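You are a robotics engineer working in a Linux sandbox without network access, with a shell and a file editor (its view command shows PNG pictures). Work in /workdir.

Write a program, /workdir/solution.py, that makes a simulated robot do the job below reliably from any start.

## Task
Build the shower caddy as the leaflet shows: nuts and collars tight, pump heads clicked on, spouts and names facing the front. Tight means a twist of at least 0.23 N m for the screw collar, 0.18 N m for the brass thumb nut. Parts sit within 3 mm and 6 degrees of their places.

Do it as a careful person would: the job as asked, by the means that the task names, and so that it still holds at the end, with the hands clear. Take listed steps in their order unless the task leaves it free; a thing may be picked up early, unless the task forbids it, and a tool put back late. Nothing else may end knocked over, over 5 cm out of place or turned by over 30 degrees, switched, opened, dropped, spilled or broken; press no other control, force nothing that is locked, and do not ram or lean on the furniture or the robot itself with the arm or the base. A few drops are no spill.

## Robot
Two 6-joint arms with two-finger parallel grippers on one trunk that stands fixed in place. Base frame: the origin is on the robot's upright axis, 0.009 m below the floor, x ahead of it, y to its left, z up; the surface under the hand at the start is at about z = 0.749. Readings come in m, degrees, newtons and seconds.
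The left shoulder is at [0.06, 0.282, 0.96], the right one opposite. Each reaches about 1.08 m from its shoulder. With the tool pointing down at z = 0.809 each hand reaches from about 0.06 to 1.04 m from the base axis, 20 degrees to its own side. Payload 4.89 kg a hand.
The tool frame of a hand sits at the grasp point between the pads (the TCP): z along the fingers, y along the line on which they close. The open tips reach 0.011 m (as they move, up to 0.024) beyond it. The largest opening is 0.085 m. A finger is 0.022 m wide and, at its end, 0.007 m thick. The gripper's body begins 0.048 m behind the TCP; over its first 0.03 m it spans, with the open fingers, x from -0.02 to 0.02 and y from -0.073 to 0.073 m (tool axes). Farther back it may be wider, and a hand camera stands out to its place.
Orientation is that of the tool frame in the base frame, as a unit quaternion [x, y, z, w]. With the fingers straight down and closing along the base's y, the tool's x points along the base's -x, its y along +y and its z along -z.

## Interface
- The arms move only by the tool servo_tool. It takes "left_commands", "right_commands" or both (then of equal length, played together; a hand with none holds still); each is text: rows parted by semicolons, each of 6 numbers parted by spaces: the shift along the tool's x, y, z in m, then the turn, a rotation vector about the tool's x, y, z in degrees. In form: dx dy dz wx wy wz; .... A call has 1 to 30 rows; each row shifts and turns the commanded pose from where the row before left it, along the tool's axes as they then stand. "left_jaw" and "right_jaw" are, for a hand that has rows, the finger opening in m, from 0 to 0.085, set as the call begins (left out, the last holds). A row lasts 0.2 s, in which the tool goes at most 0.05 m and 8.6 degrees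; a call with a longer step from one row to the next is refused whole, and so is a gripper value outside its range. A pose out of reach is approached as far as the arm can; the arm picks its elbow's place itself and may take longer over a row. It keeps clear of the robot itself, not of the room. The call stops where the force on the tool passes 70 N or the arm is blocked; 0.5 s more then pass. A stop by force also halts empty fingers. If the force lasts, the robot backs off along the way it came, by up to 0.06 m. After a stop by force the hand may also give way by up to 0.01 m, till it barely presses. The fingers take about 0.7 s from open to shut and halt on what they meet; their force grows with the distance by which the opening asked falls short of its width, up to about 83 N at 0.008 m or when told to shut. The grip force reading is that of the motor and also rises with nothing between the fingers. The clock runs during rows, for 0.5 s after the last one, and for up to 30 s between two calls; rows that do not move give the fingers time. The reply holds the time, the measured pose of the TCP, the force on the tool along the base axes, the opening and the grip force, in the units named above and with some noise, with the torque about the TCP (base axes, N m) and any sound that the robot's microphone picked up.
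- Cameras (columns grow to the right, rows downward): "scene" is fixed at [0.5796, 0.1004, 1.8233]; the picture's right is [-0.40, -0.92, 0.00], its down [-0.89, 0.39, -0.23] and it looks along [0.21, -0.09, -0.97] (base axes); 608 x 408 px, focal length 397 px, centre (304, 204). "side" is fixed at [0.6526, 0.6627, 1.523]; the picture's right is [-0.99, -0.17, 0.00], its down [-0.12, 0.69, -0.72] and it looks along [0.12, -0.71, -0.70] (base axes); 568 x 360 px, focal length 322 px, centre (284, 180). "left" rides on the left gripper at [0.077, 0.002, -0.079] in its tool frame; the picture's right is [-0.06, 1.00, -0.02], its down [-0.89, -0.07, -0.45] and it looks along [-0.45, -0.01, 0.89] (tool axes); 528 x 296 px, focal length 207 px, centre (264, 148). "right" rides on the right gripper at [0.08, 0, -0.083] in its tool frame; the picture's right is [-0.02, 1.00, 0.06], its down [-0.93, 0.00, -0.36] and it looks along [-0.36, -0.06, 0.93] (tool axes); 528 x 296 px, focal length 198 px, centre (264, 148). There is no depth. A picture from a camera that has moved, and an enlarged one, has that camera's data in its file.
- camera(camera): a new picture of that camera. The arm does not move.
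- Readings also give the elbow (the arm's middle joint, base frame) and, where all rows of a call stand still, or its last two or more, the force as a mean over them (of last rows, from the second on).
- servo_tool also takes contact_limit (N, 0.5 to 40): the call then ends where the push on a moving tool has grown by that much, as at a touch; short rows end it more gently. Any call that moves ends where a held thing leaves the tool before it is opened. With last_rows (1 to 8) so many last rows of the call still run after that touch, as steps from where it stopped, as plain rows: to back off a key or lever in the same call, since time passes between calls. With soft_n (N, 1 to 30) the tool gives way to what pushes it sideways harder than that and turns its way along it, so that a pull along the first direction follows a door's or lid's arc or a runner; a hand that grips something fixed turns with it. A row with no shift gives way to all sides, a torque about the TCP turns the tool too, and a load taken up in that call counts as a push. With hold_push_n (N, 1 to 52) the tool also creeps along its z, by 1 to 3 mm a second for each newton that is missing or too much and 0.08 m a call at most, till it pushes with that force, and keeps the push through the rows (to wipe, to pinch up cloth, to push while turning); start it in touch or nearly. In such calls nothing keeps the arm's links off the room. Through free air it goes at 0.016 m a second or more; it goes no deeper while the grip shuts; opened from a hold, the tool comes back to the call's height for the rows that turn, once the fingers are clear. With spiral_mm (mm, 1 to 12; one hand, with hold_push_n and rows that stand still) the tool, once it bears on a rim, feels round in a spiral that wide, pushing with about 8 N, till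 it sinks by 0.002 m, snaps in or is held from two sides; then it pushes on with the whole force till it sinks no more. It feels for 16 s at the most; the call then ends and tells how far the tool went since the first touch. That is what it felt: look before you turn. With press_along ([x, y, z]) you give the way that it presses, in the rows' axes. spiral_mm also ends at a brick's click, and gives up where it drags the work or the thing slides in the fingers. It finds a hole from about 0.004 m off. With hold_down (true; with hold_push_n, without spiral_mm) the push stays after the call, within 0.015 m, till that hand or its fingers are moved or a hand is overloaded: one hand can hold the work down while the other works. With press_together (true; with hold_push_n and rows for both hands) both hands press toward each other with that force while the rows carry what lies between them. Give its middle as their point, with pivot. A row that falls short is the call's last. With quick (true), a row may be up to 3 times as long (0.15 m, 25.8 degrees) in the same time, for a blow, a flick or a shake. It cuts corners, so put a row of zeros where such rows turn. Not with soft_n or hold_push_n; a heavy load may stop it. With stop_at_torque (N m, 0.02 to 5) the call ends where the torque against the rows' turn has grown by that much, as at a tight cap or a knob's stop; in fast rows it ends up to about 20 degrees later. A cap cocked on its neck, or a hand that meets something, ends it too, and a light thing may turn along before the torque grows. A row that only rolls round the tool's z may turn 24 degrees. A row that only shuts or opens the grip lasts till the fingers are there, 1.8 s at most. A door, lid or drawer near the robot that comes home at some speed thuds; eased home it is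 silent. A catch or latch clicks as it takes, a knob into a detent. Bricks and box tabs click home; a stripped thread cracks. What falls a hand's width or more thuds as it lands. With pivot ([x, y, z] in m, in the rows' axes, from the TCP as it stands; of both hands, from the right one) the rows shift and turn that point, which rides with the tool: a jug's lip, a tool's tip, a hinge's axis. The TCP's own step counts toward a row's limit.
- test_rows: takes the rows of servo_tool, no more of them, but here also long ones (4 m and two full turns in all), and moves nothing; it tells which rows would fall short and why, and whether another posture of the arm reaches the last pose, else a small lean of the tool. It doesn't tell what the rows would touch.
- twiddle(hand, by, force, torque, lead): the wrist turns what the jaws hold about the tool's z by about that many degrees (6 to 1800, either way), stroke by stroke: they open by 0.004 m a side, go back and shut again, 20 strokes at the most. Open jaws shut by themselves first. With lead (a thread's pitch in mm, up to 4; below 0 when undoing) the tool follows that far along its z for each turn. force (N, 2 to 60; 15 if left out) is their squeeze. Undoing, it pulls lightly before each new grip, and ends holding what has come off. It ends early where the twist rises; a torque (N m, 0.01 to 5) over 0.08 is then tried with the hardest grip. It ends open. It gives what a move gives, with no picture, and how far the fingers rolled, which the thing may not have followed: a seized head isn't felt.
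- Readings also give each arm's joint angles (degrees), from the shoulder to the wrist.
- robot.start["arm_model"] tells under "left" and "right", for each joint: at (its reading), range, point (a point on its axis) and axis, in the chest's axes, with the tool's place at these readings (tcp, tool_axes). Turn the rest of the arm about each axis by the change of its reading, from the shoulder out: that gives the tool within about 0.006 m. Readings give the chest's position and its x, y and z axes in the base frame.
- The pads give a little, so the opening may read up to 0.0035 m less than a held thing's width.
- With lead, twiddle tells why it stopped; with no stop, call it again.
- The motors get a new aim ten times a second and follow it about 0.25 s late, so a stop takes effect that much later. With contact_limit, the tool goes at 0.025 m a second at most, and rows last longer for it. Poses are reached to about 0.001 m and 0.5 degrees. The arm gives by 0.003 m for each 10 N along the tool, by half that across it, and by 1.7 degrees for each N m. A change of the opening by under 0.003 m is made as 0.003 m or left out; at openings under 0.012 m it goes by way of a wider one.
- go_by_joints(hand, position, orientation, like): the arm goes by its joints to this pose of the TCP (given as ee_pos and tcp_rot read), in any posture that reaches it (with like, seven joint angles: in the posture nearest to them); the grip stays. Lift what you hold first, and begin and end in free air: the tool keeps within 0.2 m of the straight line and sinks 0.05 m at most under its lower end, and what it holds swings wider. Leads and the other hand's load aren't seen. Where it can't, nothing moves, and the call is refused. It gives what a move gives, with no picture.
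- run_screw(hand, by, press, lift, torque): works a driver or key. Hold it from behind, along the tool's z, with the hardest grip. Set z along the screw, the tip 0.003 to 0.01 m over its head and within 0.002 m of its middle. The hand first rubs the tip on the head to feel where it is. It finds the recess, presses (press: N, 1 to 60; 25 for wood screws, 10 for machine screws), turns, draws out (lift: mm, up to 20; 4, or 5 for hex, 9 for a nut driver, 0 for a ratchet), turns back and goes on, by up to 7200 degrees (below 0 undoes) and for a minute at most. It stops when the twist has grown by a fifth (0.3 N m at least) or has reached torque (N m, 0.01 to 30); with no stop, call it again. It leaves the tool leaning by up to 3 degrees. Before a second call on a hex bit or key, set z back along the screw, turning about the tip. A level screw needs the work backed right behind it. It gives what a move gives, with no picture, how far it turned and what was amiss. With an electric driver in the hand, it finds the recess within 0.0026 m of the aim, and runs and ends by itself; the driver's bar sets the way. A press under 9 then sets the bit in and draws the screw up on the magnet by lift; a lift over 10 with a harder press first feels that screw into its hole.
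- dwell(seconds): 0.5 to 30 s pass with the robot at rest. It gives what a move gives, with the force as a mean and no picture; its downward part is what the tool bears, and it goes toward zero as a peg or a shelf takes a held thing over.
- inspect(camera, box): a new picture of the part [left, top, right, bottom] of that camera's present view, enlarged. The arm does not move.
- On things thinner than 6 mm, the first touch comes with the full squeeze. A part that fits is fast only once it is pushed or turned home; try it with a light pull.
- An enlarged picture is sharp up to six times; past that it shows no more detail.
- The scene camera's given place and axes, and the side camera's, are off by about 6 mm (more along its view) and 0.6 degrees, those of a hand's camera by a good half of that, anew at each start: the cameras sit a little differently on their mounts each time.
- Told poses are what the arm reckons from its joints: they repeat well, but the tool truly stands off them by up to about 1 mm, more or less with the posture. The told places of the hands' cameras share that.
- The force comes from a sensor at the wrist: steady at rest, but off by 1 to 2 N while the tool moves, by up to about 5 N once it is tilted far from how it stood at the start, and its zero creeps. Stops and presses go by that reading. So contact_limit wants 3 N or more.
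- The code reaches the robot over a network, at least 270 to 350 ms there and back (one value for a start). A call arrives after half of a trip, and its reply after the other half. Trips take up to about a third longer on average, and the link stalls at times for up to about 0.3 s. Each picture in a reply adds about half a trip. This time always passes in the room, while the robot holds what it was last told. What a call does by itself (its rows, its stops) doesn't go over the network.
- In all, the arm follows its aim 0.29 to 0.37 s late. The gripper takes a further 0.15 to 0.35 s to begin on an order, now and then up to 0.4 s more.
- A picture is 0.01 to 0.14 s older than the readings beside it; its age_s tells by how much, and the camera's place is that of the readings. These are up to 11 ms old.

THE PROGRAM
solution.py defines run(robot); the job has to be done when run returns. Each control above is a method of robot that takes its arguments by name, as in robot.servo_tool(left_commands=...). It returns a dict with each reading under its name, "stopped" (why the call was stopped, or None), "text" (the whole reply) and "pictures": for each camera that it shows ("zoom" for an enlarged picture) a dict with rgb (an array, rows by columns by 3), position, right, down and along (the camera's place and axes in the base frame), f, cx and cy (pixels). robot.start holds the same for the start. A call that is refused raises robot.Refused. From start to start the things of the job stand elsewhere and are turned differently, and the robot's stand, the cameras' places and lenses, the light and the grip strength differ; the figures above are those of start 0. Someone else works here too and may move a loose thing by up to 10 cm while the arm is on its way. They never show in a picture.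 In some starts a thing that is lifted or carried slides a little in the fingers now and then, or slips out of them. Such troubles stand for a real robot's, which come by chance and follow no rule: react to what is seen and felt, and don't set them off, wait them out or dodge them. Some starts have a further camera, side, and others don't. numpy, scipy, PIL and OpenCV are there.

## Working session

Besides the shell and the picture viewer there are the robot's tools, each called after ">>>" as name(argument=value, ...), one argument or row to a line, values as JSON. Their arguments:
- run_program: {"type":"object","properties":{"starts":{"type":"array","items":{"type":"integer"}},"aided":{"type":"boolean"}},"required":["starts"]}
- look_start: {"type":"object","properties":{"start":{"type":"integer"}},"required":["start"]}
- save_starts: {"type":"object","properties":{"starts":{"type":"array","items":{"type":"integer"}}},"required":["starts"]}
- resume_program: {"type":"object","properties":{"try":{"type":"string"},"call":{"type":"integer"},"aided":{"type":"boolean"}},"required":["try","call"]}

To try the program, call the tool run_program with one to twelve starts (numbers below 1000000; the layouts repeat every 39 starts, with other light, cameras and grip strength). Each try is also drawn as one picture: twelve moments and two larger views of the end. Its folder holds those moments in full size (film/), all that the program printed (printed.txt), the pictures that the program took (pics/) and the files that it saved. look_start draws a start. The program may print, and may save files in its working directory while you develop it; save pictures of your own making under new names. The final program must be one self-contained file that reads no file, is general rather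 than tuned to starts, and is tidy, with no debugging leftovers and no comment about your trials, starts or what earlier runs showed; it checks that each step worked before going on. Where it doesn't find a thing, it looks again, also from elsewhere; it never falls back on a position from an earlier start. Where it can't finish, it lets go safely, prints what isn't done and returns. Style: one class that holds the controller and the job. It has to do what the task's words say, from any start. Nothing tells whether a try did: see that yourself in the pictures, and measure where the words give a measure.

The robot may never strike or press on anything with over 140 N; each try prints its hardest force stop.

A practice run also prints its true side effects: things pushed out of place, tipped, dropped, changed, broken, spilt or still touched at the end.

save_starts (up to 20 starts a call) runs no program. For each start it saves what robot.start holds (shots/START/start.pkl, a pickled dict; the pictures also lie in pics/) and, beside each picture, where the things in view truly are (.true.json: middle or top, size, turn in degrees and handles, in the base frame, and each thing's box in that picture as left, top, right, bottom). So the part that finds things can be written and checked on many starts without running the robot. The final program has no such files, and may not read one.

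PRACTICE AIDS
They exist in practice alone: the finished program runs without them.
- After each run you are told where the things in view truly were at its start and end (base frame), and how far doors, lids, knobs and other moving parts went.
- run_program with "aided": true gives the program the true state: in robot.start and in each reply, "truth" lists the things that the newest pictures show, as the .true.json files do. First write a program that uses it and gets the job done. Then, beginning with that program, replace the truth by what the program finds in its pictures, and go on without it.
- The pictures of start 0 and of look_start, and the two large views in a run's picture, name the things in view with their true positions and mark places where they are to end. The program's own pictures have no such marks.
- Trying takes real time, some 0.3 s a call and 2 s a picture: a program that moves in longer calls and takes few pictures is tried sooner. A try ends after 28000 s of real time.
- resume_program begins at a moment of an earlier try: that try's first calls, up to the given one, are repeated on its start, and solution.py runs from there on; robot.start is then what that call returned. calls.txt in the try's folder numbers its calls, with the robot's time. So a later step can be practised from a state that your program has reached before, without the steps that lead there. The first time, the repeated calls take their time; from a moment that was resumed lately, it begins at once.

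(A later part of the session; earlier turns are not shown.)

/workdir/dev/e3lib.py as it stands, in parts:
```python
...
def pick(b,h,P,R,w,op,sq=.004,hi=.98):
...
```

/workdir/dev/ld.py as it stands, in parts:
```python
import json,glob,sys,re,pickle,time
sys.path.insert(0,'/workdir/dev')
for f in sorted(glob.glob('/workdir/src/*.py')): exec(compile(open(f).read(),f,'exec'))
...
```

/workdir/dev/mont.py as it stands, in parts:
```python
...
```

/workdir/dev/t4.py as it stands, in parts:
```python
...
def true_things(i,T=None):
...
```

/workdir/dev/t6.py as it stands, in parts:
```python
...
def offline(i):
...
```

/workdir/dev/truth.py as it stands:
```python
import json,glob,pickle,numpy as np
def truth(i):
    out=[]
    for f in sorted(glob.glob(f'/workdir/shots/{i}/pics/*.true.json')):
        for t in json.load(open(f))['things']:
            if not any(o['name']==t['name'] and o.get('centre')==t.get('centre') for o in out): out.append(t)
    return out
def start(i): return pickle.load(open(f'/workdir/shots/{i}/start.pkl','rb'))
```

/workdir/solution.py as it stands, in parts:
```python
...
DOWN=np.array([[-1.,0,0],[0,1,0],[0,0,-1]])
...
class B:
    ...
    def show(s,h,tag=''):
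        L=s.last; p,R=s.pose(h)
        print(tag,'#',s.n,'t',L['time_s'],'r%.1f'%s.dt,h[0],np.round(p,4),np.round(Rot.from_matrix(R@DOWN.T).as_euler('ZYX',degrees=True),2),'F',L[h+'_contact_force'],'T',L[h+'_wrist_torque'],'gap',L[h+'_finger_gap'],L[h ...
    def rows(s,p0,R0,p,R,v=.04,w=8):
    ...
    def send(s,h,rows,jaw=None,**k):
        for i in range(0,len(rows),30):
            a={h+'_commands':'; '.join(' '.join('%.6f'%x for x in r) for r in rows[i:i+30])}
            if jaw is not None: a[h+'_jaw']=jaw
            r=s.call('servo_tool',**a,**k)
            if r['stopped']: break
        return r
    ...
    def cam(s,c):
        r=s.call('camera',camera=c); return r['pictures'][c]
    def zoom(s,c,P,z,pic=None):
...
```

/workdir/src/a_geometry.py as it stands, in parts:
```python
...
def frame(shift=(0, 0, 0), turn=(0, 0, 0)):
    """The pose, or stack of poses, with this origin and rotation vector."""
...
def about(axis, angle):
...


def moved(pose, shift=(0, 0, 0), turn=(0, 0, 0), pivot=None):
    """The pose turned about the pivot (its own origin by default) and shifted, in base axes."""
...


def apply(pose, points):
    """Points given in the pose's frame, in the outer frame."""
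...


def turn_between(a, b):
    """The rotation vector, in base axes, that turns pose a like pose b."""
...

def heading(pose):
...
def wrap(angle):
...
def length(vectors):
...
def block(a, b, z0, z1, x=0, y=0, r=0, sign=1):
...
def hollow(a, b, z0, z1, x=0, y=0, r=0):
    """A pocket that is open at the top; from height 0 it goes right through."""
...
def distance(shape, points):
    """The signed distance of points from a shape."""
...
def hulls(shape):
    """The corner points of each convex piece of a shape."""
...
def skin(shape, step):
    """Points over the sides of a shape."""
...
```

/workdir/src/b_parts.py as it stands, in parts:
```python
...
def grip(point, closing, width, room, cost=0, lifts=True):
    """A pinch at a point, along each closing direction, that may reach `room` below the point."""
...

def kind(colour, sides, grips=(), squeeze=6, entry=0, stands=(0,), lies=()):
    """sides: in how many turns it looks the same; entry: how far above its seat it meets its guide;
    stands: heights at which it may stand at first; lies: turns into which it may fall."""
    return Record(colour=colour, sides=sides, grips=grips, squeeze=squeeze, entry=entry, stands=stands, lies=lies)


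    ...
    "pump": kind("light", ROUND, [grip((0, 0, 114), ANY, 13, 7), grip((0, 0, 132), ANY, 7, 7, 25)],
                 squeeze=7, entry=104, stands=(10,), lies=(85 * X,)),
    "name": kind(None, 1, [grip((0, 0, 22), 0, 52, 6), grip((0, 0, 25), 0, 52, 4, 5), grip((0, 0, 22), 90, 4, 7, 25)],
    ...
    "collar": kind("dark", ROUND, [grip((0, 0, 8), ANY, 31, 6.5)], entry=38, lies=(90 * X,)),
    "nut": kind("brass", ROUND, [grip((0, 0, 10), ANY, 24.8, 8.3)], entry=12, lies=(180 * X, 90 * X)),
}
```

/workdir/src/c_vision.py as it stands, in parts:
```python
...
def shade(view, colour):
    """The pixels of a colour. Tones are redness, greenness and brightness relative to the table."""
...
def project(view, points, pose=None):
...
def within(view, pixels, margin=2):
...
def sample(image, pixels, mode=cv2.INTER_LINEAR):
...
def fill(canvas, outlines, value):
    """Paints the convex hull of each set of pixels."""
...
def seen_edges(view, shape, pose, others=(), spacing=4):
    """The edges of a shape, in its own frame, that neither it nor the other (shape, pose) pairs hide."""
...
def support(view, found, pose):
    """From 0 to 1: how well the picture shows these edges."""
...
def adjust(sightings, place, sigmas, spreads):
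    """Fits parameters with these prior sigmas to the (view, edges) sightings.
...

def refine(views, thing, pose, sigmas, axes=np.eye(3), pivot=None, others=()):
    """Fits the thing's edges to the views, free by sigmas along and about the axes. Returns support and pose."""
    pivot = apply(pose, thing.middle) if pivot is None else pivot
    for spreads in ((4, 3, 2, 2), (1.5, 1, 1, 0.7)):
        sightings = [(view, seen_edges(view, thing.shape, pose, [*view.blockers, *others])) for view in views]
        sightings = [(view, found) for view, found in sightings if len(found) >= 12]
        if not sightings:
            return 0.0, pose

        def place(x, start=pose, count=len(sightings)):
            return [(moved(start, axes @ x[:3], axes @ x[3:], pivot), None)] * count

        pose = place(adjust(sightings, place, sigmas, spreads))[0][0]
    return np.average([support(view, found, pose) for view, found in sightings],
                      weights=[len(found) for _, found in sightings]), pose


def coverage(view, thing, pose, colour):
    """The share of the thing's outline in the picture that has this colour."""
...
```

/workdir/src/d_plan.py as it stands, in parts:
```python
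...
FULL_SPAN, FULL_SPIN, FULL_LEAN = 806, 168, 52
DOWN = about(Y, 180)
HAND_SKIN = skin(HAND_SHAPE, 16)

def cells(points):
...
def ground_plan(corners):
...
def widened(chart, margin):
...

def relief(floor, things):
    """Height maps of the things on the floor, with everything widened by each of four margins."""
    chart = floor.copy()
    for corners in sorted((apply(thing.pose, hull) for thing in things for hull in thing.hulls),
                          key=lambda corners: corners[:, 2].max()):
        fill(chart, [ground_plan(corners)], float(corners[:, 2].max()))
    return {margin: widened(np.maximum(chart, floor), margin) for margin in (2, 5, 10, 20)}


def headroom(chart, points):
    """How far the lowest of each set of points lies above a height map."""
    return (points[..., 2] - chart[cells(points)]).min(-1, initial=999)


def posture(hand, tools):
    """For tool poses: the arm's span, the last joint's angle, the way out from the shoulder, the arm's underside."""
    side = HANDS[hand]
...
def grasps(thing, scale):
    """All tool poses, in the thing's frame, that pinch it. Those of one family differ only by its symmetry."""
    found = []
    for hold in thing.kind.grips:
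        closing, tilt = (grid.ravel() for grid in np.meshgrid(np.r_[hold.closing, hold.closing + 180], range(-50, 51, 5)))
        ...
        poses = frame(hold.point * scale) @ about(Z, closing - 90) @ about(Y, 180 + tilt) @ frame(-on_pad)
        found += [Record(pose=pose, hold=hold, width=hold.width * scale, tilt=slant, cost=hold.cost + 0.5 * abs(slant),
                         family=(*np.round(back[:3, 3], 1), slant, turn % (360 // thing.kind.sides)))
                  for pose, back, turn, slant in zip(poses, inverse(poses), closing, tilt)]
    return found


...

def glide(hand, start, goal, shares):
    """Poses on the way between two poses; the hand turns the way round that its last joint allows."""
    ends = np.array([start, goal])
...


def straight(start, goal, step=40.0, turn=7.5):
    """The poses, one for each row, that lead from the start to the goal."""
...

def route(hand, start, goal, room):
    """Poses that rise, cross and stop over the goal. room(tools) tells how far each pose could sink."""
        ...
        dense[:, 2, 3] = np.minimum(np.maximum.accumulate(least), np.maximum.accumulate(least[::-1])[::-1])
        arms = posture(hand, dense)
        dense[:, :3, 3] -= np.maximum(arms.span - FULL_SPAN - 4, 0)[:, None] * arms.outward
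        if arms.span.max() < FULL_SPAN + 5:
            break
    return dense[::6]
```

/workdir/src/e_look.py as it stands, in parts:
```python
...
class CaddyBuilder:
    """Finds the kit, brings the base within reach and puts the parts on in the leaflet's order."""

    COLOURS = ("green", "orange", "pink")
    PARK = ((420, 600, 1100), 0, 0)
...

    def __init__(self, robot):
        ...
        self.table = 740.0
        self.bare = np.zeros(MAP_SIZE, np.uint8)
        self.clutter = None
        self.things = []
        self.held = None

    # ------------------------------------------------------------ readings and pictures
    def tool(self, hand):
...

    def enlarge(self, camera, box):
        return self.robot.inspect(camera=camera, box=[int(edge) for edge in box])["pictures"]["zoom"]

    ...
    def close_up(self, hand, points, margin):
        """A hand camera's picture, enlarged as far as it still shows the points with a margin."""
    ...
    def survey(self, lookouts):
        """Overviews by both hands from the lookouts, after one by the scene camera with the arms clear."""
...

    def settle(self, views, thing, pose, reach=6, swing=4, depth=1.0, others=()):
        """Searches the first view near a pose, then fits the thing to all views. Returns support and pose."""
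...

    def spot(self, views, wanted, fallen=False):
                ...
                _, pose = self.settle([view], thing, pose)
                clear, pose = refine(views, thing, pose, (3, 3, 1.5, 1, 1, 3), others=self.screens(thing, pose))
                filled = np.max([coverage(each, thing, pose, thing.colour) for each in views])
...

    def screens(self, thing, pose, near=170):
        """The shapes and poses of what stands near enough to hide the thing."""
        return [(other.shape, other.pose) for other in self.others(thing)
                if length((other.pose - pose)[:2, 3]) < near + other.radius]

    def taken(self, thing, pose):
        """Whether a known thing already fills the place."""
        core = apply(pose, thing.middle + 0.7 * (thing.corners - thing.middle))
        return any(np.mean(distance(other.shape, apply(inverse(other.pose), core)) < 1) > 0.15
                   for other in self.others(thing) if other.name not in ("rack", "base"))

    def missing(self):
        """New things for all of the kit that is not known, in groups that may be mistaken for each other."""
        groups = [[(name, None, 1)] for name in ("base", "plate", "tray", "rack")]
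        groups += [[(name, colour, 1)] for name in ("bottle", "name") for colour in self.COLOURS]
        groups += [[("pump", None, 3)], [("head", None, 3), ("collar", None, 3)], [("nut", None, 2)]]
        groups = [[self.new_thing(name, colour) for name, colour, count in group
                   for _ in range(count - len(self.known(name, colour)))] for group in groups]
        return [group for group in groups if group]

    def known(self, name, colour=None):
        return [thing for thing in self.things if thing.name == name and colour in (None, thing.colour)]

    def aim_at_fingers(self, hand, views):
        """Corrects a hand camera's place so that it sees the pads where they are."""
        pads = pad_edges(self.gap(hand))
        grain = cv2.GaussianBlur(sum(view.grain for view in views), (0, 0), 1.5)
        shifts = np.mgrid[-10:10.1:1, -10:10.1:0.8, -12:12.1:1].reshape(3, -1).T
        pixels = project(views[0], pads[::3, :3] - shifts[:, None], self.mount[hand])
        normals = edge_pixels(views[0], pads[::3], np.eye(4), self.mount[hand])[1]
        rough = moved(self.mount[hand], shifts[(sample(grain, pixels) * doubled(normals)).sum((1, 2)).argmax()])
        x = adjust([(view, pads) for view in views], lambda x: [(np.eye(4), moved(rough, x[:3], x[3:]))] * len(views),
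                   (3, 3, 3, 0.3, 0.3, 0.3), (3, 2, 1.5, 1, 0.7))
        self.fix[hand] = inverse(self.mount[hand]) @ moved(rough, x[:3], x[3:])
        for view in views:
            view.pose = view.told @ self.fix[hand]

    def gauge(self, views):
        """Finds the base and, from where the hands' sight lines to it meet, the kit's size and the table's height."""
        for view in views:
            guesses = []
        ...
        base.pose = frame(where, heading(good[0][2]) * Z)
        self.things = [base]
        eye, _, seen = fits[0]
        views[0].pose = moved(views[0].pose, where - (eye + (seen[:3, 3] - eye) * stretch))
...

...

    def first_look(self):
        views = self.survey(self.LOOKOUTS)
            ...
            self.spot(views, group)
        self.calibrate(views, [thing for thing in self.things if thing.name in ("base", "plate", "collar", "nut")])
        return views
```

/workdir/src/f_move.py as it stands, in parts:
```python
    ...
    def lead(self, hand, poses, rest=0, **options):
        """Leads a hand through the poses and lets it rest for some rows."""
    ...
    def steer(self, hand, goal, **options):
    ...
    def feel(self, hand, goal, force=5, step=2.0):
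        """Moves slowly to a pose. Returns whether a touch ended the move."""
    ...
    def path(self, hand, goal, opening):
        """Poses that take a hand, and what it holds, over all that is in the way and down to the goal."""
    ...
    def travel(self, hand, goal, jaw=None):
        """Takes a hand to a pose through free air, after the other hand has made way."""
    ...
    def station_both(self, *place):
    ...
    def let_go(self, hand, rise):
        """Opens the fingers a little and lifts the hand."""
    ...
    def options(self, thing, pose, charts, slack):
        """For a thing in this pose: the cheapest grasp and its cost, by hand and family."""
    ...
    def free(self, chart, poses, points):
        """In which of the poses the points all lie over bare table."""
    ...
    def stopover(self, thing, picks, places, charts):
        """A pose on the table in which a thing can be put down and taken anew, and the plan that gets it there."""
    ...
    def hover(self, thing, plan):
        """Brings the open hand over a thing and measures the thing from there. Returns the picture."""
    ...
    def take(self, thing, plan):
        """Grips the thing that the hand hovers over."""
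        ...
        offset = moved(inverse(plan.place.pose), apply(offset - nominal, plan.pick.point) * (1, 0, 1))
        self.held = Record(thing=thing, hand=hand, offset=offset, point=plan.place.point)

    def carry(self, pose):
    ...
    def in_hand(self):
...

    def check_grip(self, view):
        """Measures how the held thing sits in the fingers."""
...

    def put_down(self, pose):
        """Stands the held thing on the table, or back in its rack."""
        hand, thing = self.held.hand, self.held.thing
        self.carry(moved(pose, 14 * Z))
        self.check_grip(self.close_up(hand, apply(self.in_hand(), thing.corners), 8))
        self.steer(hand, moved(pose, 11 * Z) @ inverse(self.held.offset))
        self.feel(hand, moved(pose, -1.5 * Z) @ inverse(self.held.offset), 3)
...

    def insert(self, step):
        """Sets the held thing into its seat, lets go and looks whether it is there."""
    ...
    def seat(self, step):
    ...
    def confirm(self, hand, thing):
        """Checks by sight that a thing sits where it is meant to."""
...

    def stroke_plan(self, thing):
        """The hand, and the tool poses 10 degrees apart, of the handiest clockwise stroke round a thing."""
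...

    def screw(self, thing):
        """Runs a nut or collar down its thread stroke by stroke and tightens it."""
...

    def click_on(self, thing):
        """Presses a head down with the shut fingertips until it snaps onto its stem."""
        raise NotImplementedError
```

```bash
cd /workdir && python3 - <<'EOF'
import re
def sub(f,a,b,n=1):
    s=open(f).read(); assert s.count(a)>=1,(f,a); open(f,'w').write(s.replace(a,b) if n==0 else s.replace(a,b,n))
open('dev/ed.py','w').write('''import glob
def sub(a,b):
    fs=[f for f in sorted(glob.glob('/workdir/src/*.py')) if a in open(f).read()]
    assert len(fs)==1 and open(fs[0]).read().count(a)==1,('matches',fs,a[:80])
    s=open(fs[0]).read(); open(fs[0],'w').write(s.replace(a,b))
def method(name,new):
    """replace a def (any indent) by new text; empty text deletes it"""
    import re
    hits=[]
    for f in sorted(glob.glob('/workdir/src/*.py')):
        s=open(f).read()
        for m in re.finditer(r'^( {0,4})def %s\\(.*\\n(?:\\n*\\1 .*\\n)*'%name,s,re.M): hits.append((f,s,m))
    assert len(hits)==1,(name,len(hits))
    f,s,m=hits[0]; new=new.strip('\\n')
    open(f,'w').write(s[:m.start()]+new+'\\n'+s[m.end():] if new else s[:m.start()].rstrip('\\n')+'\\n'+s[m.end():])
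''')
import sys; sys.path.insert(0,'dev')
from ed import *
method('relief','''
def relief(floor, things):
    """The height map of these things on the floor."""
    chart = floor.copy()
    for corners in sorted((apply(thing.pose, hull) for thing in things for hull in thing.hulls),
                          key=lambda corners: corners[:, 2].max()):
        fill(chart, [ground_plan(corners)], float(corners[:, 2].max()))
    return np.maximum(chart, floor)


def underside(shape):
    """Points over the bottom and the sides of a shape."""
    x, y, a, b, z, _, r, _, _ = shape[0]
    grid = np.mgrid[-a:a + 0.1:16, -b:b + 0.1:16, :1].reshape(3, -1).T
    return np.vstack([grid + (x, y, z), skin(shape, 16)])
''')
sub('''        found += [Record(pose=pose, hold=hold, width=hold.width * scale, tilt=slant, cost=hold.cost + 0.5 * abs(slant),
                         family=(*np.round(back[:3, 3], 1), slant, turn % (360 // thing.kind.sides)))
                  for pose, back, turn, slant in zip(poses, inverse(poses), closing, tilt)]
''','''        found += [Record(pose=pose, hold=hold, point=hold.point * scale, width=hold.width * scale, closing=turn,
                         tilt=slant, cost=hold.cost + 0.5 * abs(slant),
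                         family=(*np.round(back[:3, 3], 1), slant, turn % (360 // thing.kind.sides)))
                  for pose, back, turn, slant in zip(poses, inverse(poses), closing, tilt)
                  if distance(HAND_SHAPE, apply(back, outside)).min() > 6]
''')
sub('''    found = []
    for hold in thing.kind.grips:''','''    found, outside = [], skin(thing.shape, 16)
    for hold in thing.kind.grips:''')
sub('DOWN = about(Y, 180)\n','STILL, DOWN = np.eye(4), about(Y, 180)\n')
sub('''def route(hand''','''def eased(start, goal):
    """As straight, but with a short first and last row."""
    shift, rotation = goal[:3, 3] - start[:3, 3], turn_between(start, goal)
    if length(shift) < 12:
        return straight(start, goal)
    share = min(8 / length(shift), 0.3)
    first, last = (moved(start, part * shift, part * rotation) for part in (share, 1 - share))
    return straight(start, first) + straight(first, last) + straight(last, goal)


def steps_along(poses):
    return list(inverse(np.array(poses[:-1])) @ np.array(poses[1:]))


def station(hand, point, turn, tilt):
    """A tool pose given for the left hand, mirrored for the right one."""
    return frame(np.multiply(point, (1, HANDS[hand], 1)), HANDS[hand] * turn * Z) @ about(Y, -tilt) @ DOWN


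def reachable(hand, tools):
    """Tool poses drawn back toward the shoulder as far as they are out of reach."""
    arms = posture(hand, tools)
    return moved(tools, -np.maximum(arms.span - FULL_SPAN - 5, 0)[..., None] * arms.outward)


def route(hand''')
sub('''        arms = posture(hand, dense)
        dense[:, :3, 3] -= np.maximum(arms.span - FULL_SPAN - 4, 0)[:, None] * arms.outward
        if arms.span.max() < FULL_SPAN + 5:
            break
''','''        if posture(hand, dense).span.max() < FULL_SPAN + 7:
            break
        dense = reachable(hand, dense)
''')
sub('def kind(colour, sides, grips=(), squeeze=6, entry=0,','def kind(colour, sides, grips=(), squeeze=6, entry=0, push=4,')
sub('''    return Record(colour=colour, sides=sides, grips=grips, squeeze=squeeze, entry=entry, stands=stands, lies=lies)''','''    return Record(colour=colour, sides=sides, grips=grips, squeeze=squeeze, entry=entry, push=push, stands=stands,
                  lies=lies)''')
sub('squeeze=7, entry=104,','squeeze=7, entry=104, push=10,')
sub('''lies=(180 * X, 90 * X)),
}''','''lies=(180 * X, 90 * X)),
}
HEAD_TOP = kind("dark", ROUND, [grip((0, 0, 19.5), ANY, 0, 0.01)])


def leaflet(colours):
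    """The steps in their order. place: where in the base's frame the part is let go; host: what guides it there;
    sink: how far it is then screwed or pressed down."""
    def step(name, place, host, colour=None, sink=0, pitch=0, torque=0):
        return Record(name=name, colour=colour, place=np.array(place, float), host=host, sink=sink, pitch=pitch,
                      torque=torque, done=False)

    return [step("tray", (0, TRAY_ROW, 6), "base"),
            *(step("bottle", (x, ROW, 6), "base", colour) for x, colour in zip(COLUMNS, colours)),
            step("plate", (0, ROW, 106), "base"),
            *(step("nut", (x, ROW, 118), "plate", sink=6, pitch=1, torque=0.3) for x in POSTS),
            *(step("pump", (x, ROW, 25.5), "bottle") for x in COLUMNS),
            *(step("collar", (x, ROW, 127.6), "pump", sink=6, pitch=3, torque=0.36) for x in COLUMNS),
            *(step("head", (x, ROW, 162), "collar", sink=6.5) for x in COLUMNS),
            *(step("name", (x, NAME_ROW, 6), "base", colour) for x, colour in zip(COLUMNS, colours))]''')
method('click_on','''
    def click_on(self, thing):
        """Presses a head down with the shut fingertips until it snaps onto its stem."""
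        top = Record(name="head top", kind=HEAD_TOP, shape=thing.shape)
        choices = self.options(top, moved(thing.pose, -20 * Z), self.charts(thing, *self.known("pump")), 0)
        plan = pair(choices, choices)
        if not plan:
            raise RuntimeError("no hand can press the head")
        hand, touch = plan.hand, self.seat(thing.seat) @ plan.pick.pose
        self.travel(hand, moved(touch, 12 * Z), 0)
        self.feel(hand, moved(touch, -4 * Z), 4, 3)
        rest, gone, snapped = self.force(hand)[2], 0, False
        while not snapped and gone < 75 and self.force(hand)[2] - rest < 56:
            stride = 3 if self.force(hand)[2] - rest > 44 else 6 if gone else 18
            self.lead(hand, straight(self.tool(hand), moved(self.tool(hand), -stride * Z), 4))
            gone, snapped = gone + stride, "snap" in self.reading["text"]
        self.lead(hand, straight(self.tool(hand), moved(self.tool(hand), (gone + 25) * Z), 12))
        if not snapped:
            raise RuntimeError("the head does not click on")
        thing.pose = moved(self.seat(thing.seat), -thing.seat.sink * self.scale * Z)
        self.confirm(hand, thing)
''')
method('refine','''
def refine(views, thing, pose, sigmas, axes=np.eye(3), pivot=None, others=()):
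    """Fits the thing's edges to the views, free by sigmas along and about the axes. Returns support and pose."""
    pivot = apply(pose, thing.middle) if pivot is None else pivot
    for spreads in ((4, 3, 2, 2), (1.5, 1, 1, 0.7)):
        sightings = [(view, seen_edges(view, thing.shape, pose, [*view.blockers, *others])) for view in views]
        sightings = [(view, found) for view, found in sightings if len(found) >= 12]
        if not sightings:
            return 0.0, pose

        def place(x, start=pose, count=len(sightings)):
            grown = frame(thing.middle) @ np.diag([1 + x[6]] * 3 + [1]) @ frame(-thing.middle)
            return [(moved(start, axes @ x[:3], axes @ x[3:6], pivot) @ grown, None)] * count

        pose = place(np.r_[adjust(sightings, place, (*sigmas, 0.003), spreads)[:6], 0])[0][0]
    return np.average([support(view, found, pose) for view, found in sightings],
                      weights=[len(found) for _, found in sightings]), pose
''')
sub('refine(views, thing, pose, (3, 3, 1.5, 1, 1, 3), others','refine(views, thing, pose, (3, 3, 0.3, 0.1, 0.1, 3), others')
sub('depth=1.0, others=()','depth=0.25, others=()')
method('screens','''
    def screens(self, thing, pose, near=170):
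        """The shapes and poses of what stands near enough to hide the thing."""
        slot = [(np.array(block(60, 18, 0, 8 * self.scale) + hollow(60, 2.6, 1, 8)), pose)]
        return slot * self.racked(thing, pose) + [(other.shape, other.pose) for other in self.others(thing)
                                                  if length((other.pose - pose)[:2, 3]) < near + other.radius]

    def racked(self, thing, pose):
        """Whether this is a name plate that stands in its wooden rack."""
        return bool(thing.name == "name" and not thing.seat and pose[2, 2] > 0.9 and 3 < pose[2, 3] - self.table < 9)

    def fit(self, view, thing, reach):
        """Measures a thing that should be within reach of where it is thought to be."""
        clear, pose = self.settle([view], thing, thing.pose, reach, others=self.screens(thing, thing.pose))
        if clear < 0.35:
            raise RuntimeError(f"the {thing.name} is not where it should be")
        thing.pose = pose

    def locate(self, hand, thing, reach):
        view = self.close_up(hand, apply(thing.pose, thing.corners), reach + 3)
        self.fit(view, thing, reach)
        return view

    def read_name(self, view, thing):
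        """Turns a name plate's pose so that its lettering faces the front. Returns whether it had to."""
        facing = np.sign(apply(inverse(thing.pose), view.pose[:3, 3])[1])
        face = np.mgrid[-21:21:0.5, :1, 11:23:0.5].reshape(3, -1).T + 2 * facing * Y
        paleness = sample(view.light, project(view, apply(thing.pose, self.scale * face))).min(1)
        dull, bright = np.percentile(paleness, (25, 93))
        thing.checked = bright / dull
        if (bright > 1.35 * dull) == (facing < 0):
            return False
        thing.pose = thing.pose @ about(Z, 180)
        return True

    def map_floor(self, views):
        """Maps the table top, with the stands on it as low humps and the leaflet as a high one."""
        ground = np.dstack([np.moveaxis(np.indices(MAP_SIZE), 0, -1) * CELL + MAP_CORNER, np.full(MAP_SIZE, self.table)])
        bare = np.zeros(MAP_SIZE, np.uint8)
        for view in views:
            pixels = project(view, ground)
            bare |= sample(shade(view, "table"), pixels, cv2.INTER_NEAREST) & within(view, pixels)
        patches, _ = ndimage.label(narrowed(bare, 6))
        top = cv2.findNonZero((patches == 1 + np.bincount(patches.ravel())[1:].argmax()).astype(np.uint8))
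        top = widened(fill(np.zeros(MAP_SIZE, np.uint8), [top[:, 0]], 1), 3)
        loose = fill(np.zeros(MAP_SIZE, np.uint8), [ground_plan(apply(thing.pose, thing.corners)) for thing in self.things
                                                    if thing.name not in ("plate", "name")], 1)
        unexplained = top & (1 - bare) & (1 - widened(loose, 8))
        self.floor = np.where(top, self.table, self.table - 50).astype(np.float32)
        self.floor[widened(narrowed(unexplained, 3), 3) > 0] = self.table + 11 * self.scale
        self.floor[widened(narrowed(unexplained, 48), 68) & unexplained > 0] = self.table + 300
''')
sub('''def relief(floor''','''def narrowed(mask, margin):
    return 1 - widened(1 - mask, margin)


def relief(floor''')
sub('''        self.bare = np.zeros(MAP_SIZE, np.uint8)
        self.clutter = None
        self.things = []
        self.held = None
''','''        self.floor = np.full(MAP_SIZE, self.table, np.float32)
        self.things = []
        self.base = None
        self.held = None
        self.grasps = {}
        self.steps = leaflet(self.COLOURS)
''')
sub('''    COLOURS = (''','''    APPROACH, RELEASE = 14, 8
    COLOURS = (''')
sub('''        self.things = [base]
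''','''        self.base, self.things = base, [base]
''')
sub('''"collar", "nut")])
        return views
''','''"collar", "nut")])
        self.map_floor(views)
        return views

    def review(self):
        """Looks the table over again: forgets what is not where it was, and finds what is missing."""
        for lookouts in (self.LOOKOUTS[:1], self.LOOKOUTS):
            views = self.survey(lookouts)
            for thing in self.others(self.base, *self.known("rack")):
                if not thing.seat:
                    clear, _ = refine(views, thing, thing.pose, (2, 2, 0.3, 0.1, 0.1, 2), others=self.screens(thing, thing.pose))
                    if clear < 0.35:
                        self.things = self.others(thing)
            for group in self.missing():
                self.spot(views, group, fallen=True)
            if not self.missing():
                return
''')
open('src/g_job.py','w').write('''
    # ------------------------------------------------------------ bringing the base within reach

    def awkwardness(self, poses):
        """How hard it is to build on the base in each of these poses."""
        columns = apply(poses, self.scale * np.array([(x, ROW, 0) for x in COLUMNS]))[..., :2]
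        left, right = (np.maximum(length(columns - (60, 420 * side)) - 880, 0).mean(-1) for side in HANDS.values())
        askew = abs(wrap(heading(poses) + 90))
        return 0.4 * left + 0.6 * right + np.where(askew > 45, 300, np.maximum(askew - 15, 0) / 2)

    def base_move(self):
        """A better pose for the base and the plan that gets it there, if the gain is worth the move."""
        base, charts = self.base, self.charts(self.base)
        headings = np.r_[-125:-54:7, heading(base.pose) + np.arange(-14, 15, 7)]
        x, y, turn = (grid.ravel() for grid in np.meshgrid(np.arange(660, 1000, 8), np.arange(-220, 221, 20), headings))
        goals = frame(np.c_[x, y, 0 * x + self.table], np.outer(turn, Z))
        gains = self.awkwardness(base.pose) - self.awkwardness(goals) - 0.1 * length((goals - base.pose)[:, :2, 3])
        goals = goals[np.argsort(-gains)[:np.sum(gains > 12)]]
        sole = underside(base.shape[:1])
        goals = goals[self.free(charts[20], goals, sole[::7])]
        goals = goals[self.free(charts[20], goals, np.vstack([sole, sole + 22 * Y]))]
        picks = self.options(base, base.pose, charts, self.APPROACH)
        for goal in goals[np.unique(np.geomspace(1, len(goals), 80).astype(int) - 1)] if len(goals) else ():
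            slides = self.free(charts[2], np.array(straight(base.pose, goal, 5, 2)), sole).all()
            places = self.options(base, goal, charts, self.APPROACH)
            plan = pair(picks, {key: place for key, place in places.items() if slides or place[1].hold.lifts})
            if plan:
                return goal, plan, slides
        return None

    def bring_base(self):
        """Slides or carries the base until it faces the robot and both hands can work on it."""
        for _ in range(4):
            move = self.base_move()
            if not move:
                return
            goal, plan, slides = move
            self.hover(self.base, plan)
            self.take(self.base, plan)
            if slides:
                self.lead(plan.hand, straight(self.tool(plan.hand), goal @ inverse(self.held.offset), 8, 2))
            else:
                tall = relief(self.floor, self.others(self.base)) > self.table + 45
                spots = frame(np.mgrid[-200:1:20, -100:101:20, :1].reshape(3, -1).T + goal[:3, 3])
                room = CELL * ndimage.distance_transform_edt(~tall)[cells(spots[:, :3, 3])]
                spot = spots[np.argmax(np.minimum(room, self.base.radius + 20) - 0.1 * length((spots - goal)[:, :3, 3]))]
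                ways = [spot @ about(Z, heading(pose)) for pose in (self.base.pose, goal)]
                for pose in (*ways * int(length(turn_between(*ways)) > 45), goal):
                    self.carry(moved(pose, 60 * Z))
                self.steer(plan.hand, moved(goal, 15 * Z) @ inverse(self.held.offset))
                self.feel(plan.hand, moved(goal, -10 * Z) @ inverse(self.held.offset), 25, 4)
            self.base.pose = goal
            self.let_go(plan.hand, 30)
            self.travel(plan.hand, reachable(plan.hand, moved(self.tool(plan.hand), 100 * Z)))
            self.locate(plan.hand, self.base, 14)

    # ------------------------------------------------------------ the steps

    def part_for(self, step):
        """The loose part for a step; like parts go to their seats in their order from left to right."""
        loose = sorted((thing for thing in self.known(step.name, step.colour) if not thing.seat),
                       key=lambda thing: -thing.pose[1, 3])
        if not loose:
            raise RuntimeError(f"no {step.name} is to be seen")
        return loose

    def deliver(self, step):
        """Takes a loose part to its seat, by way of the table where one grip will not do."""
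        ways = []
        for rank, thing in enumerate(self.part_for(step)):
            charts = self.charts(thing)
            picks = self.options(thing, thing.pose, charts, self.APPROACH)
            places = self.options(thing, self.seat(step), charts, self.RELEASE)
            plan = pair(picks, places)
            ways.append((plan.cost + 15 * rank if plan else 1000 if picks else 2000, thing, plan, picks, places, charts))
        _, thing, plan, picks, places, charts = min(ways, key=lambda way: way[0])
        unread, stop = thing.name == "name" and not thing.checked, None
        if not plan and not unread:
            stop, plan = self.stopover(thing, picks, places, charts)
        if not plan and not (unread and picks):
            raise RuntimeError(f"no hand can bring the {thing.name} to its seat")
        view = self.hover(thing, plan or pair(picks, picks))
        if unread and (self.read_name(view, thing) or not plan):
            return
        self.take(thing, plan)
        if stop is None:
            self.insert(step)
        else:
            self.put_down(stop)

    def install(self, step):
        for _ in range(5):
            thing = next((thing for thing in self.things if thing.seat is step), None)
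            if thing:
                break
            self.deliver(step)
        else:
            raise RuntimeError(f"the {step.name} does not get to its seat")
        if step.pitch:
            self.screw(thing)
        elif step.sink:
            self.click_on(thing)
        step.done = True

    def persist(self, action, *arguments):
        """Does something; after a mishap it frees the hands, looks again and tries anew."""
        for tries_left in range(5, -1, -1):
            try:
                return action(*arguments)
            except (RuntimeError, self.robot.Refused) as mishap:
                print(f"{mishap}")
                self.free_hands()
                if not tries_left:
                    raise
                self.review()

    def free_hands(self):
        """Puts back what a hand still holds and lifts the hands clear."""
        held = self.held
        if held and "left the tool" not in (self.reading["stopped"] or ""):
            self.put_down(held.origin)
        self.held = None
        for hand in HANDS:
            if self.tool(hand)[2, 3] < self.table + 260:
                self.let_go(hand, 30)

    def build(self):
        try:
            self.first_look()
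            self.persist(self.bring_base)
            for step in self.steps:
                self.persist(self.install, step)
        except (RuntimeError, self.robot.Refused) as trouble:
            print(f"Stopped: {trouble}. Not done:", ", ".join(step.name for step in self.steps if not step.done))
        self.station_both(*self.PARK)


def run(robot):
    CaddyBuilder(robot).build()
''')
sub('offset=offset, point=plan.place.point)','offset=offset, point=plan.place.point,\n                           origin=self.tool(hand) @ offset)')
sub('''        self.carry(moved(pose, 14 * Z))
''','''        entry = thing.kind.entry * self.scale if pose[2, 3] > self.table + 3 else 0
        self.carry(moved(pose, (entry + 10) * Z))
''')
sub('moved(pose, 11 * Z) @','moved(pose, (entry + 4) * Z) @')
EOF
cat > dev/harness.py <<'EOF'


# ======================= dev harness
import time as _t, pickle as _p, os as _os, traceback as _tb
np.set_printoptions(precision=1, suppress=True, linewidth=200)
_log = open('log.txt', 'w', buffering=1); _S = Record(n=0, c=None, k=0, t0=_t.time()); _os.makedirs('ov', exist_ok=True)
def _say(*a): print('%6.1f #%d' % (_S.c.reading['time_s'], _S.n), *a, file=_log)
def _P(p): return '%s h%.1f t%.1f' % (p[:3, 3], heading(p), np.degrees(np.arccos(min(1, p[2, 2]))))
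class _R:
    def __init__(s, r): s.r = r; s.start = r.start; s.Refused = r.Refused
    def __getattr__(s, name):
        def f(**k):
            r = getattr(s.r, name)(**k); _S.n += 1
            if name == 'servo_tool':
                h = 'left' if 'left_commands' in k else 'right'
                ex = [l.replace("; the commanded pose now lies on the row's line, as far along as the tool got", '')[:170] for l in r['text'].split('\n') if not l.startswith(('left_', 'right_', 'chest', 'time_s', 'left joints', 'right joints'))]
                print('%6.1f #%d   .' % (r['time_s'], _S.n), h[0], k[h + '_commands'].count(';') + 1, *[a[:5] + '=%.3g' % v for a, v in k.items() if not isinstance(v, (str, list))], 1000 * np.array(r[h + '_ee_pos']), 'F', np.array(r[h + '_contact_force']), 'T', *r[h + '_wrist_torque'], 'gap %.1f %.0f' % (1000 * r[h + '_finger_gap'], r[h + '_gripper_force']), 'e%.0f s%.0f' % tuple(r[h + '_joint angles'][3::3]), *ex, file=_log)
            elif 'truth' in r: _S.truth = r['truth']
            return r
        return f
def _draw(view, items, tag):
    im = cv2.resize((255 * view.light[..., ::-1] ** .42).clip(0, 255).astype('u1'), None, fx=1.5, fy=1.5, interpolation=cv2.INTER_CUBIC) if not hasattr(view, 'im') else view.im
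    for (shape, pose, others), c in items:
        for u in project(view, apply(pose, seen_edges(view, shape, pose, view.blockers + others, 6)[:, :3])): cv2.circle(im, tuple(np.round(((u + .5) * 1.5 - .5) * 16).astype(int)), 14, c, -1, cv2.LINE_AA, 4)
    cv2.putText(im, '%d %s' % (_S.n, tag), (4, 42 if hasattr(view, 'im') else 20), 0, .7, (0, 255, 255), 2); view.im = im
    cv2.imwrite('ov/%04d.jpg' % _S.n, im)
def _wrap(name, before=None, after=None):
    f = getattr(CaddyBuilder, name)
    def g(s, *a, **k):
        m = before(s, *a, **k) if before else None; r = None
        try: r = f(s, *a, **k); return r
        except Exception as e:
            if not hasattr(e, 'told'): e.told = 1; _say('!!!', name, repr(e)[:200])
            raise
        finally:
            if after: after(s, m, r, *a, **k)
    setattr(CaddyBuilder, name, g)
_refine = refine
def refine(*a, **k):
    r = _refine(*a, **k); _S.clear = r[0]; return r
def _dump(s, tag): _p.dump({k: v for k, v in vars(s).items() if k not in ('robot', 'grasps', 'lens', 'reading') and (k != 'floor' or tag == 'first')} | {'reading': {k: v for k, v in s.reading.items() if k != 'pictures'}}, open('ov/%s.pkl' % tag, 'wb'))
def _fit(s, m, r, view, thing, *a, **k):
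    _say('fit', thing.name, thing.colour, '%.2f' % _S.clear, _P(thing.pose), 'moved', apply(thing.pose - m, thing.middle), turn_between(m, thing.pose)); _draw(view, [((thing.shape, thing.pose, s.screens(thing, thing.pose)), (0, 0, 255))], '%s %.2f' % (thing.name, _S.clear))
_wrap('fit', lambda s, v, t, *a, **k: t.pose, _fit)
def _cg(s, m, r, view, *a):
    t = s.held.thing; _say('grip', t.name, '%.2f' % _S.clear, 'foot', (s.held.offset - m)[:3, 3], turn_between(m, s.held.offset)); _draw(view, [((t.shape, s.in_hand(), []), (0, 255, 0))], 'held %.2f' % _S.clear)
_wrap('check_grip', lambda s, *a: s.held.offset, _cg)
_wrap('close_up', None, lambda s, *a, **k: _dump(s, '%04d' % _S.n))
_wrap('hover', lambda s, t, p: _say('HOVER', t.name, t.colour, _P(t.pose), p.hand, 'tilt', p.pick.tilt, 'closing', p.pick.closing, p.place.closing, 'at', p.pick.point, 'cost %.0f' % p.cost))
_wrap('install', lambda s, st: _say('== STEP', st.name, st.colour, st.place, 'real %.0f cpu %.0f' % (_t.time() - _S.t0, _t.process_time())))
def _fl(s, *a):
    _say('LOOK s=%.4f z=%.1f' % (s.scale, s.table), 'missing', [(t.name, t.colour) for g in s.missing() for t in g], ['%s %.2f' % (t.name, getattr(t, 'clear', 0)) for t in s.things if getattr(t, 'clear', 1) < .5]); _dump(s, 'first' if not _S.k else 'look%04d' % _S.n); _S.k += 1
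_wrap('first_look', None, _fl); _wrap('review', lambda s, *a: _dump(s, 'pre%04d' % _S.n), _fl)
_wrap('base_move', None, lambda s, m, r: _say('BASE', _P(s.base.pose), '->', r and (_P(r[0]), r[2])))
_wrap('stroke_plan', None, lambda s, m, r, t: r and _say('SCREW', r[0], 'tilt', r[1].tilt, 'arc', 10 * len(r[2]) - 10))
_wrap('feel', None, lambda s, m, r, h, goal, *a, **k: _say('feel', r, (s.tool(h) - goal)[:3, 3]))
for _n in ('take', 'insert', 'screw', 'click_on', 'bring_base', 'put_down', 'build'): _wrap(_n)
def run(robot):
    c = _S.c = CaddyBuilder(_R(robot))
    if 'STEPS' in globals(): c.steps = [s for i, s in enumerate(c.steps) if i in STEPS]
    try: c.build()
    except Exception: print(_tb.format_exc()[-1200:])
    _say('END real %.0f cpu %.0f' % (_t.time() - _S.t0, _t.process_time())); _dump(c, 'end')
EOF
cat > dev/mk.sh <<'EOF'
#!/bin/bash
# dev build: solution.py = src + harness (+ optional extra line)
cd /workdir; cat src/*.py dev/harness.py > solution.py; echo "$1" >> solution.py; python3 -m py_compile solution.py
EOF
chmod +x dev/mk.sh
python3 - <<'EOF'
import sys; sys.path.insert(0,'/workdir/dev')
from ed import *
sub('''def glide(hand''','''def pair(picks, places):
    """The cheapest plan to take a thing by one of the picks and set it down by one of the places."""
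    plans = [Record(cost=cost + places[key][0] + grasp.cost, hand=key[0], pick=grasp, place=places[key][1])
             for key, (cost, grasp) in picks.items() if key in places]
    return min(plans, key=lambda plan: plan.cost, default=None)


def glide(hand''')
EOF
```

```text
(no output)
```

```bash
cd /workdir && python3 - <<'EOF'
import sys; sys.path.insert(0,'/workdir/dev')
from ed import *
sub('''    def enlarge(self''','''    def force(self, hand):
        return np.array(self.reading[f"{hand}_contact_force"])

    def enlarge(self''')
EOF
cat > dev/t7.py <<'EOF'
from t6 import *
import multiprocessing as mp
def one(i):
    c,views=offline(i); TT,s,z=true_things(i); D={}
    for v in views:
        items=[(t.name,t.shape,t.pose) for t in c.things if t.name in('nut','rack')]+[(col+k,sh,P) for k,col,sh,P in TT if k in('name','bottle') and col=='orange']
        for k,sh,P in items:
            if k=='rack': sh=sh[:1]
            if k=='orangename': sh=sh.copy(); sh[0,4]=10
            m=cv2.erode(fill(np.zeros(v.size[::-1],'u1'),[project(v,apply(P,h)) for h in hulls(sh)],1),np.ones((3,3)))
            f=v.tone[m>0]; f=f[f[:,0]>.5]
            if len(f)>10: D.setdefault(k,[]).append(f[np.random.randint(len(f),size=150)])
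    im=np.zeros((330,520,3),'u1')
    for k,col in dict(rack=(200,200,200),nut=(0,255,255),orangename=(0,0,255),orangebottle=(255,0,255)).items():
        for f in np.vstack(D.get(k,[np.zeros((1,3))])): cv2.circle(im,(int((f[0]-.36)*250),int(220-f[1]*400)),0,col,1)
    for x in (0,125,250,375): cv2.line(im,(x,0),(x,330),(70,70,70))
    for y in (20,120,220): cv2.line(im,(0,y),(520,y),(70,70,70))
    fl=cv2.resize(np.clip((relief(c.floor,c.things)-c.table+60)*1.5,0,255).astype('u1')[::-1,::-1],(520,277),interpolation=cv2.INTER_AREA)
    return np.vstack([im,np.dstack([fl]*3)])
ims=mp.Pool(2).map(one,range(1,7))
cv2.imwrite('view/a.png',np.vstack([np.hstack(ims[:3]),np.hstack(ims[3:])]))
EOF
OMP_NUM_THREADS=1 OPENBLAS_NUM_THREADS=1 python3 dev/t7.py | grep -o "start.*\|name [^;]*\|rack [^;]*" | tr '\n' ' '
```

```text
Traceback (most recent call last):
  File "/workdir/dev/t7.py", line 1, in <module>
    from t6 import *
  File "/workdir/dev/t6.py", line 1, in <module>
    from t4 import *
  File "/workdir/dev/t4.py", line 1, in <module>
    from ld import *
  File "/workdir/dev/ld.py", line 3, in <module>
    for f in sorted(glob.glob('/workdir/src/*.py')): exec(compile(open(f).read(),f,'exec'))
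                                                          ~~~~~~~^^^^^^^^^^^^^^^^^^^^^^^^^
  File "/workdir/src/f_move.py", line 4
    def play(self, steps, jaw=None, **options):
IndentationError: unexpected indent
```

View /workdir/view/a.png

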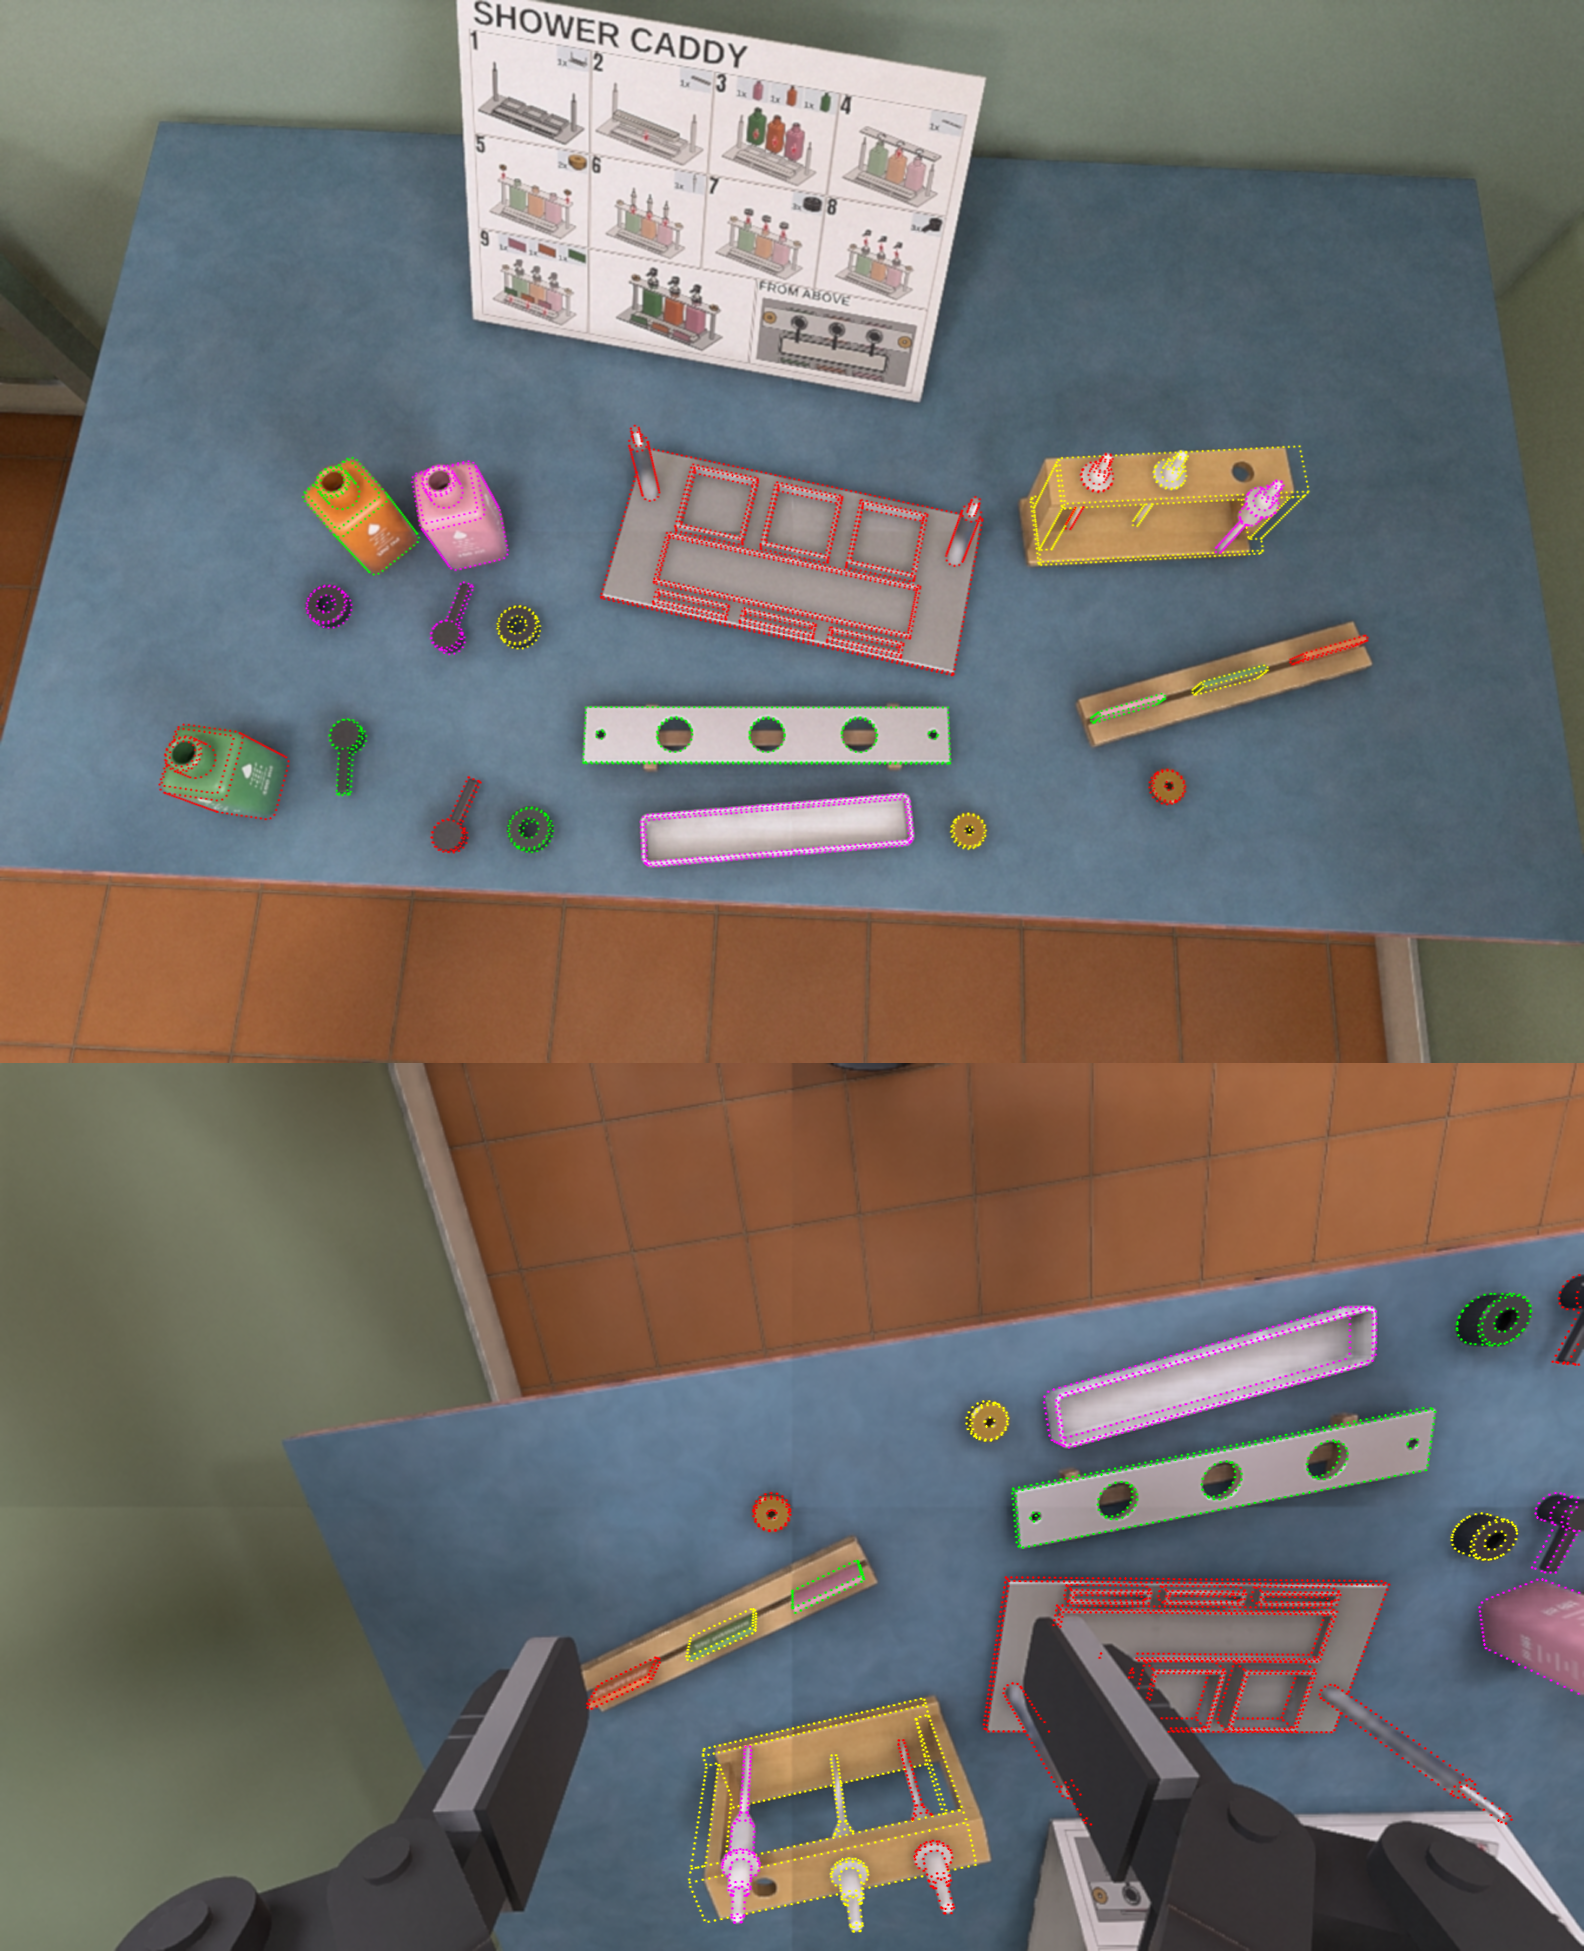

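```bash
cd /workdir && python3 - <<'EOF'
s=open('dev/ld.py').read()
s=s.replace("for f in sorted(glob.glob('/workdir/src/*.py')): exec(compile(open(f).read(),f,'exec'))","_src=''.join(open(f).read() for f in sorted(glob.glob('/workdir/src/*.py'))); open('/tmp/all.py','w').write(_src); exec(compile(_src,'/tmp/all.py','exec')); cv2.setNumThreads(0)")
s="import os; os.environ['OMP_NUM_THREADS']=os.environ['OPENBLAS_NUM_THREADS']='1'\n"+s
open('dev/ld.py','w').write(s)
EOF
rm view/a.png; python3 dev/t7.py | grep -o "start.*\|name [^;]*\|rack [^;]*" | tr '\n' ' '
```

```text
start 1 cpu 32 s=0.9958 (0.9930) z=731.53 (731.5) missing [] rack 0.76 - name 0.58 1.4/-6 name 0.63 1.0/-0 name 0.65 2.7/-0 start 3 cpu 44 s=0.9299 (0.9296) z=738.60 (737.6) missing [] rack 0.74 - name 0.62 2.6/-0 name 0.48 - name 0.43 10.7/0 start 6 cpu 27 s=0.9868 (0.9824) z=743.81 (744.1) missing [('nut', 'brass')] rack 0.70 - name 0.52 5.7/-1 name 0.36 - name 0.68 2.6/0 start 2 cpu 34 s=0.9627 (0.9613) z=733.88 (733.5) missing [] rack 0.77 - name 0.53 7.7/-0 name 0.51 4.5/1 name 0.42 3.8/-7 start 4 cpu 31 s=1.0067 (1.0035) z=735.37 (735.8) missing [] rack 0.71 - name 0.58 5.7/-1 name 0.66 1.3/1 name 0.71 0.4/0 start 5 cpu 30 s=1.0840 (1.0810) z=732.90 (732.7) missing [] rack 0.49 - name 0.69 0.6/0 name 0.63 2.4/1 name 0.67 1.8/0 
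```

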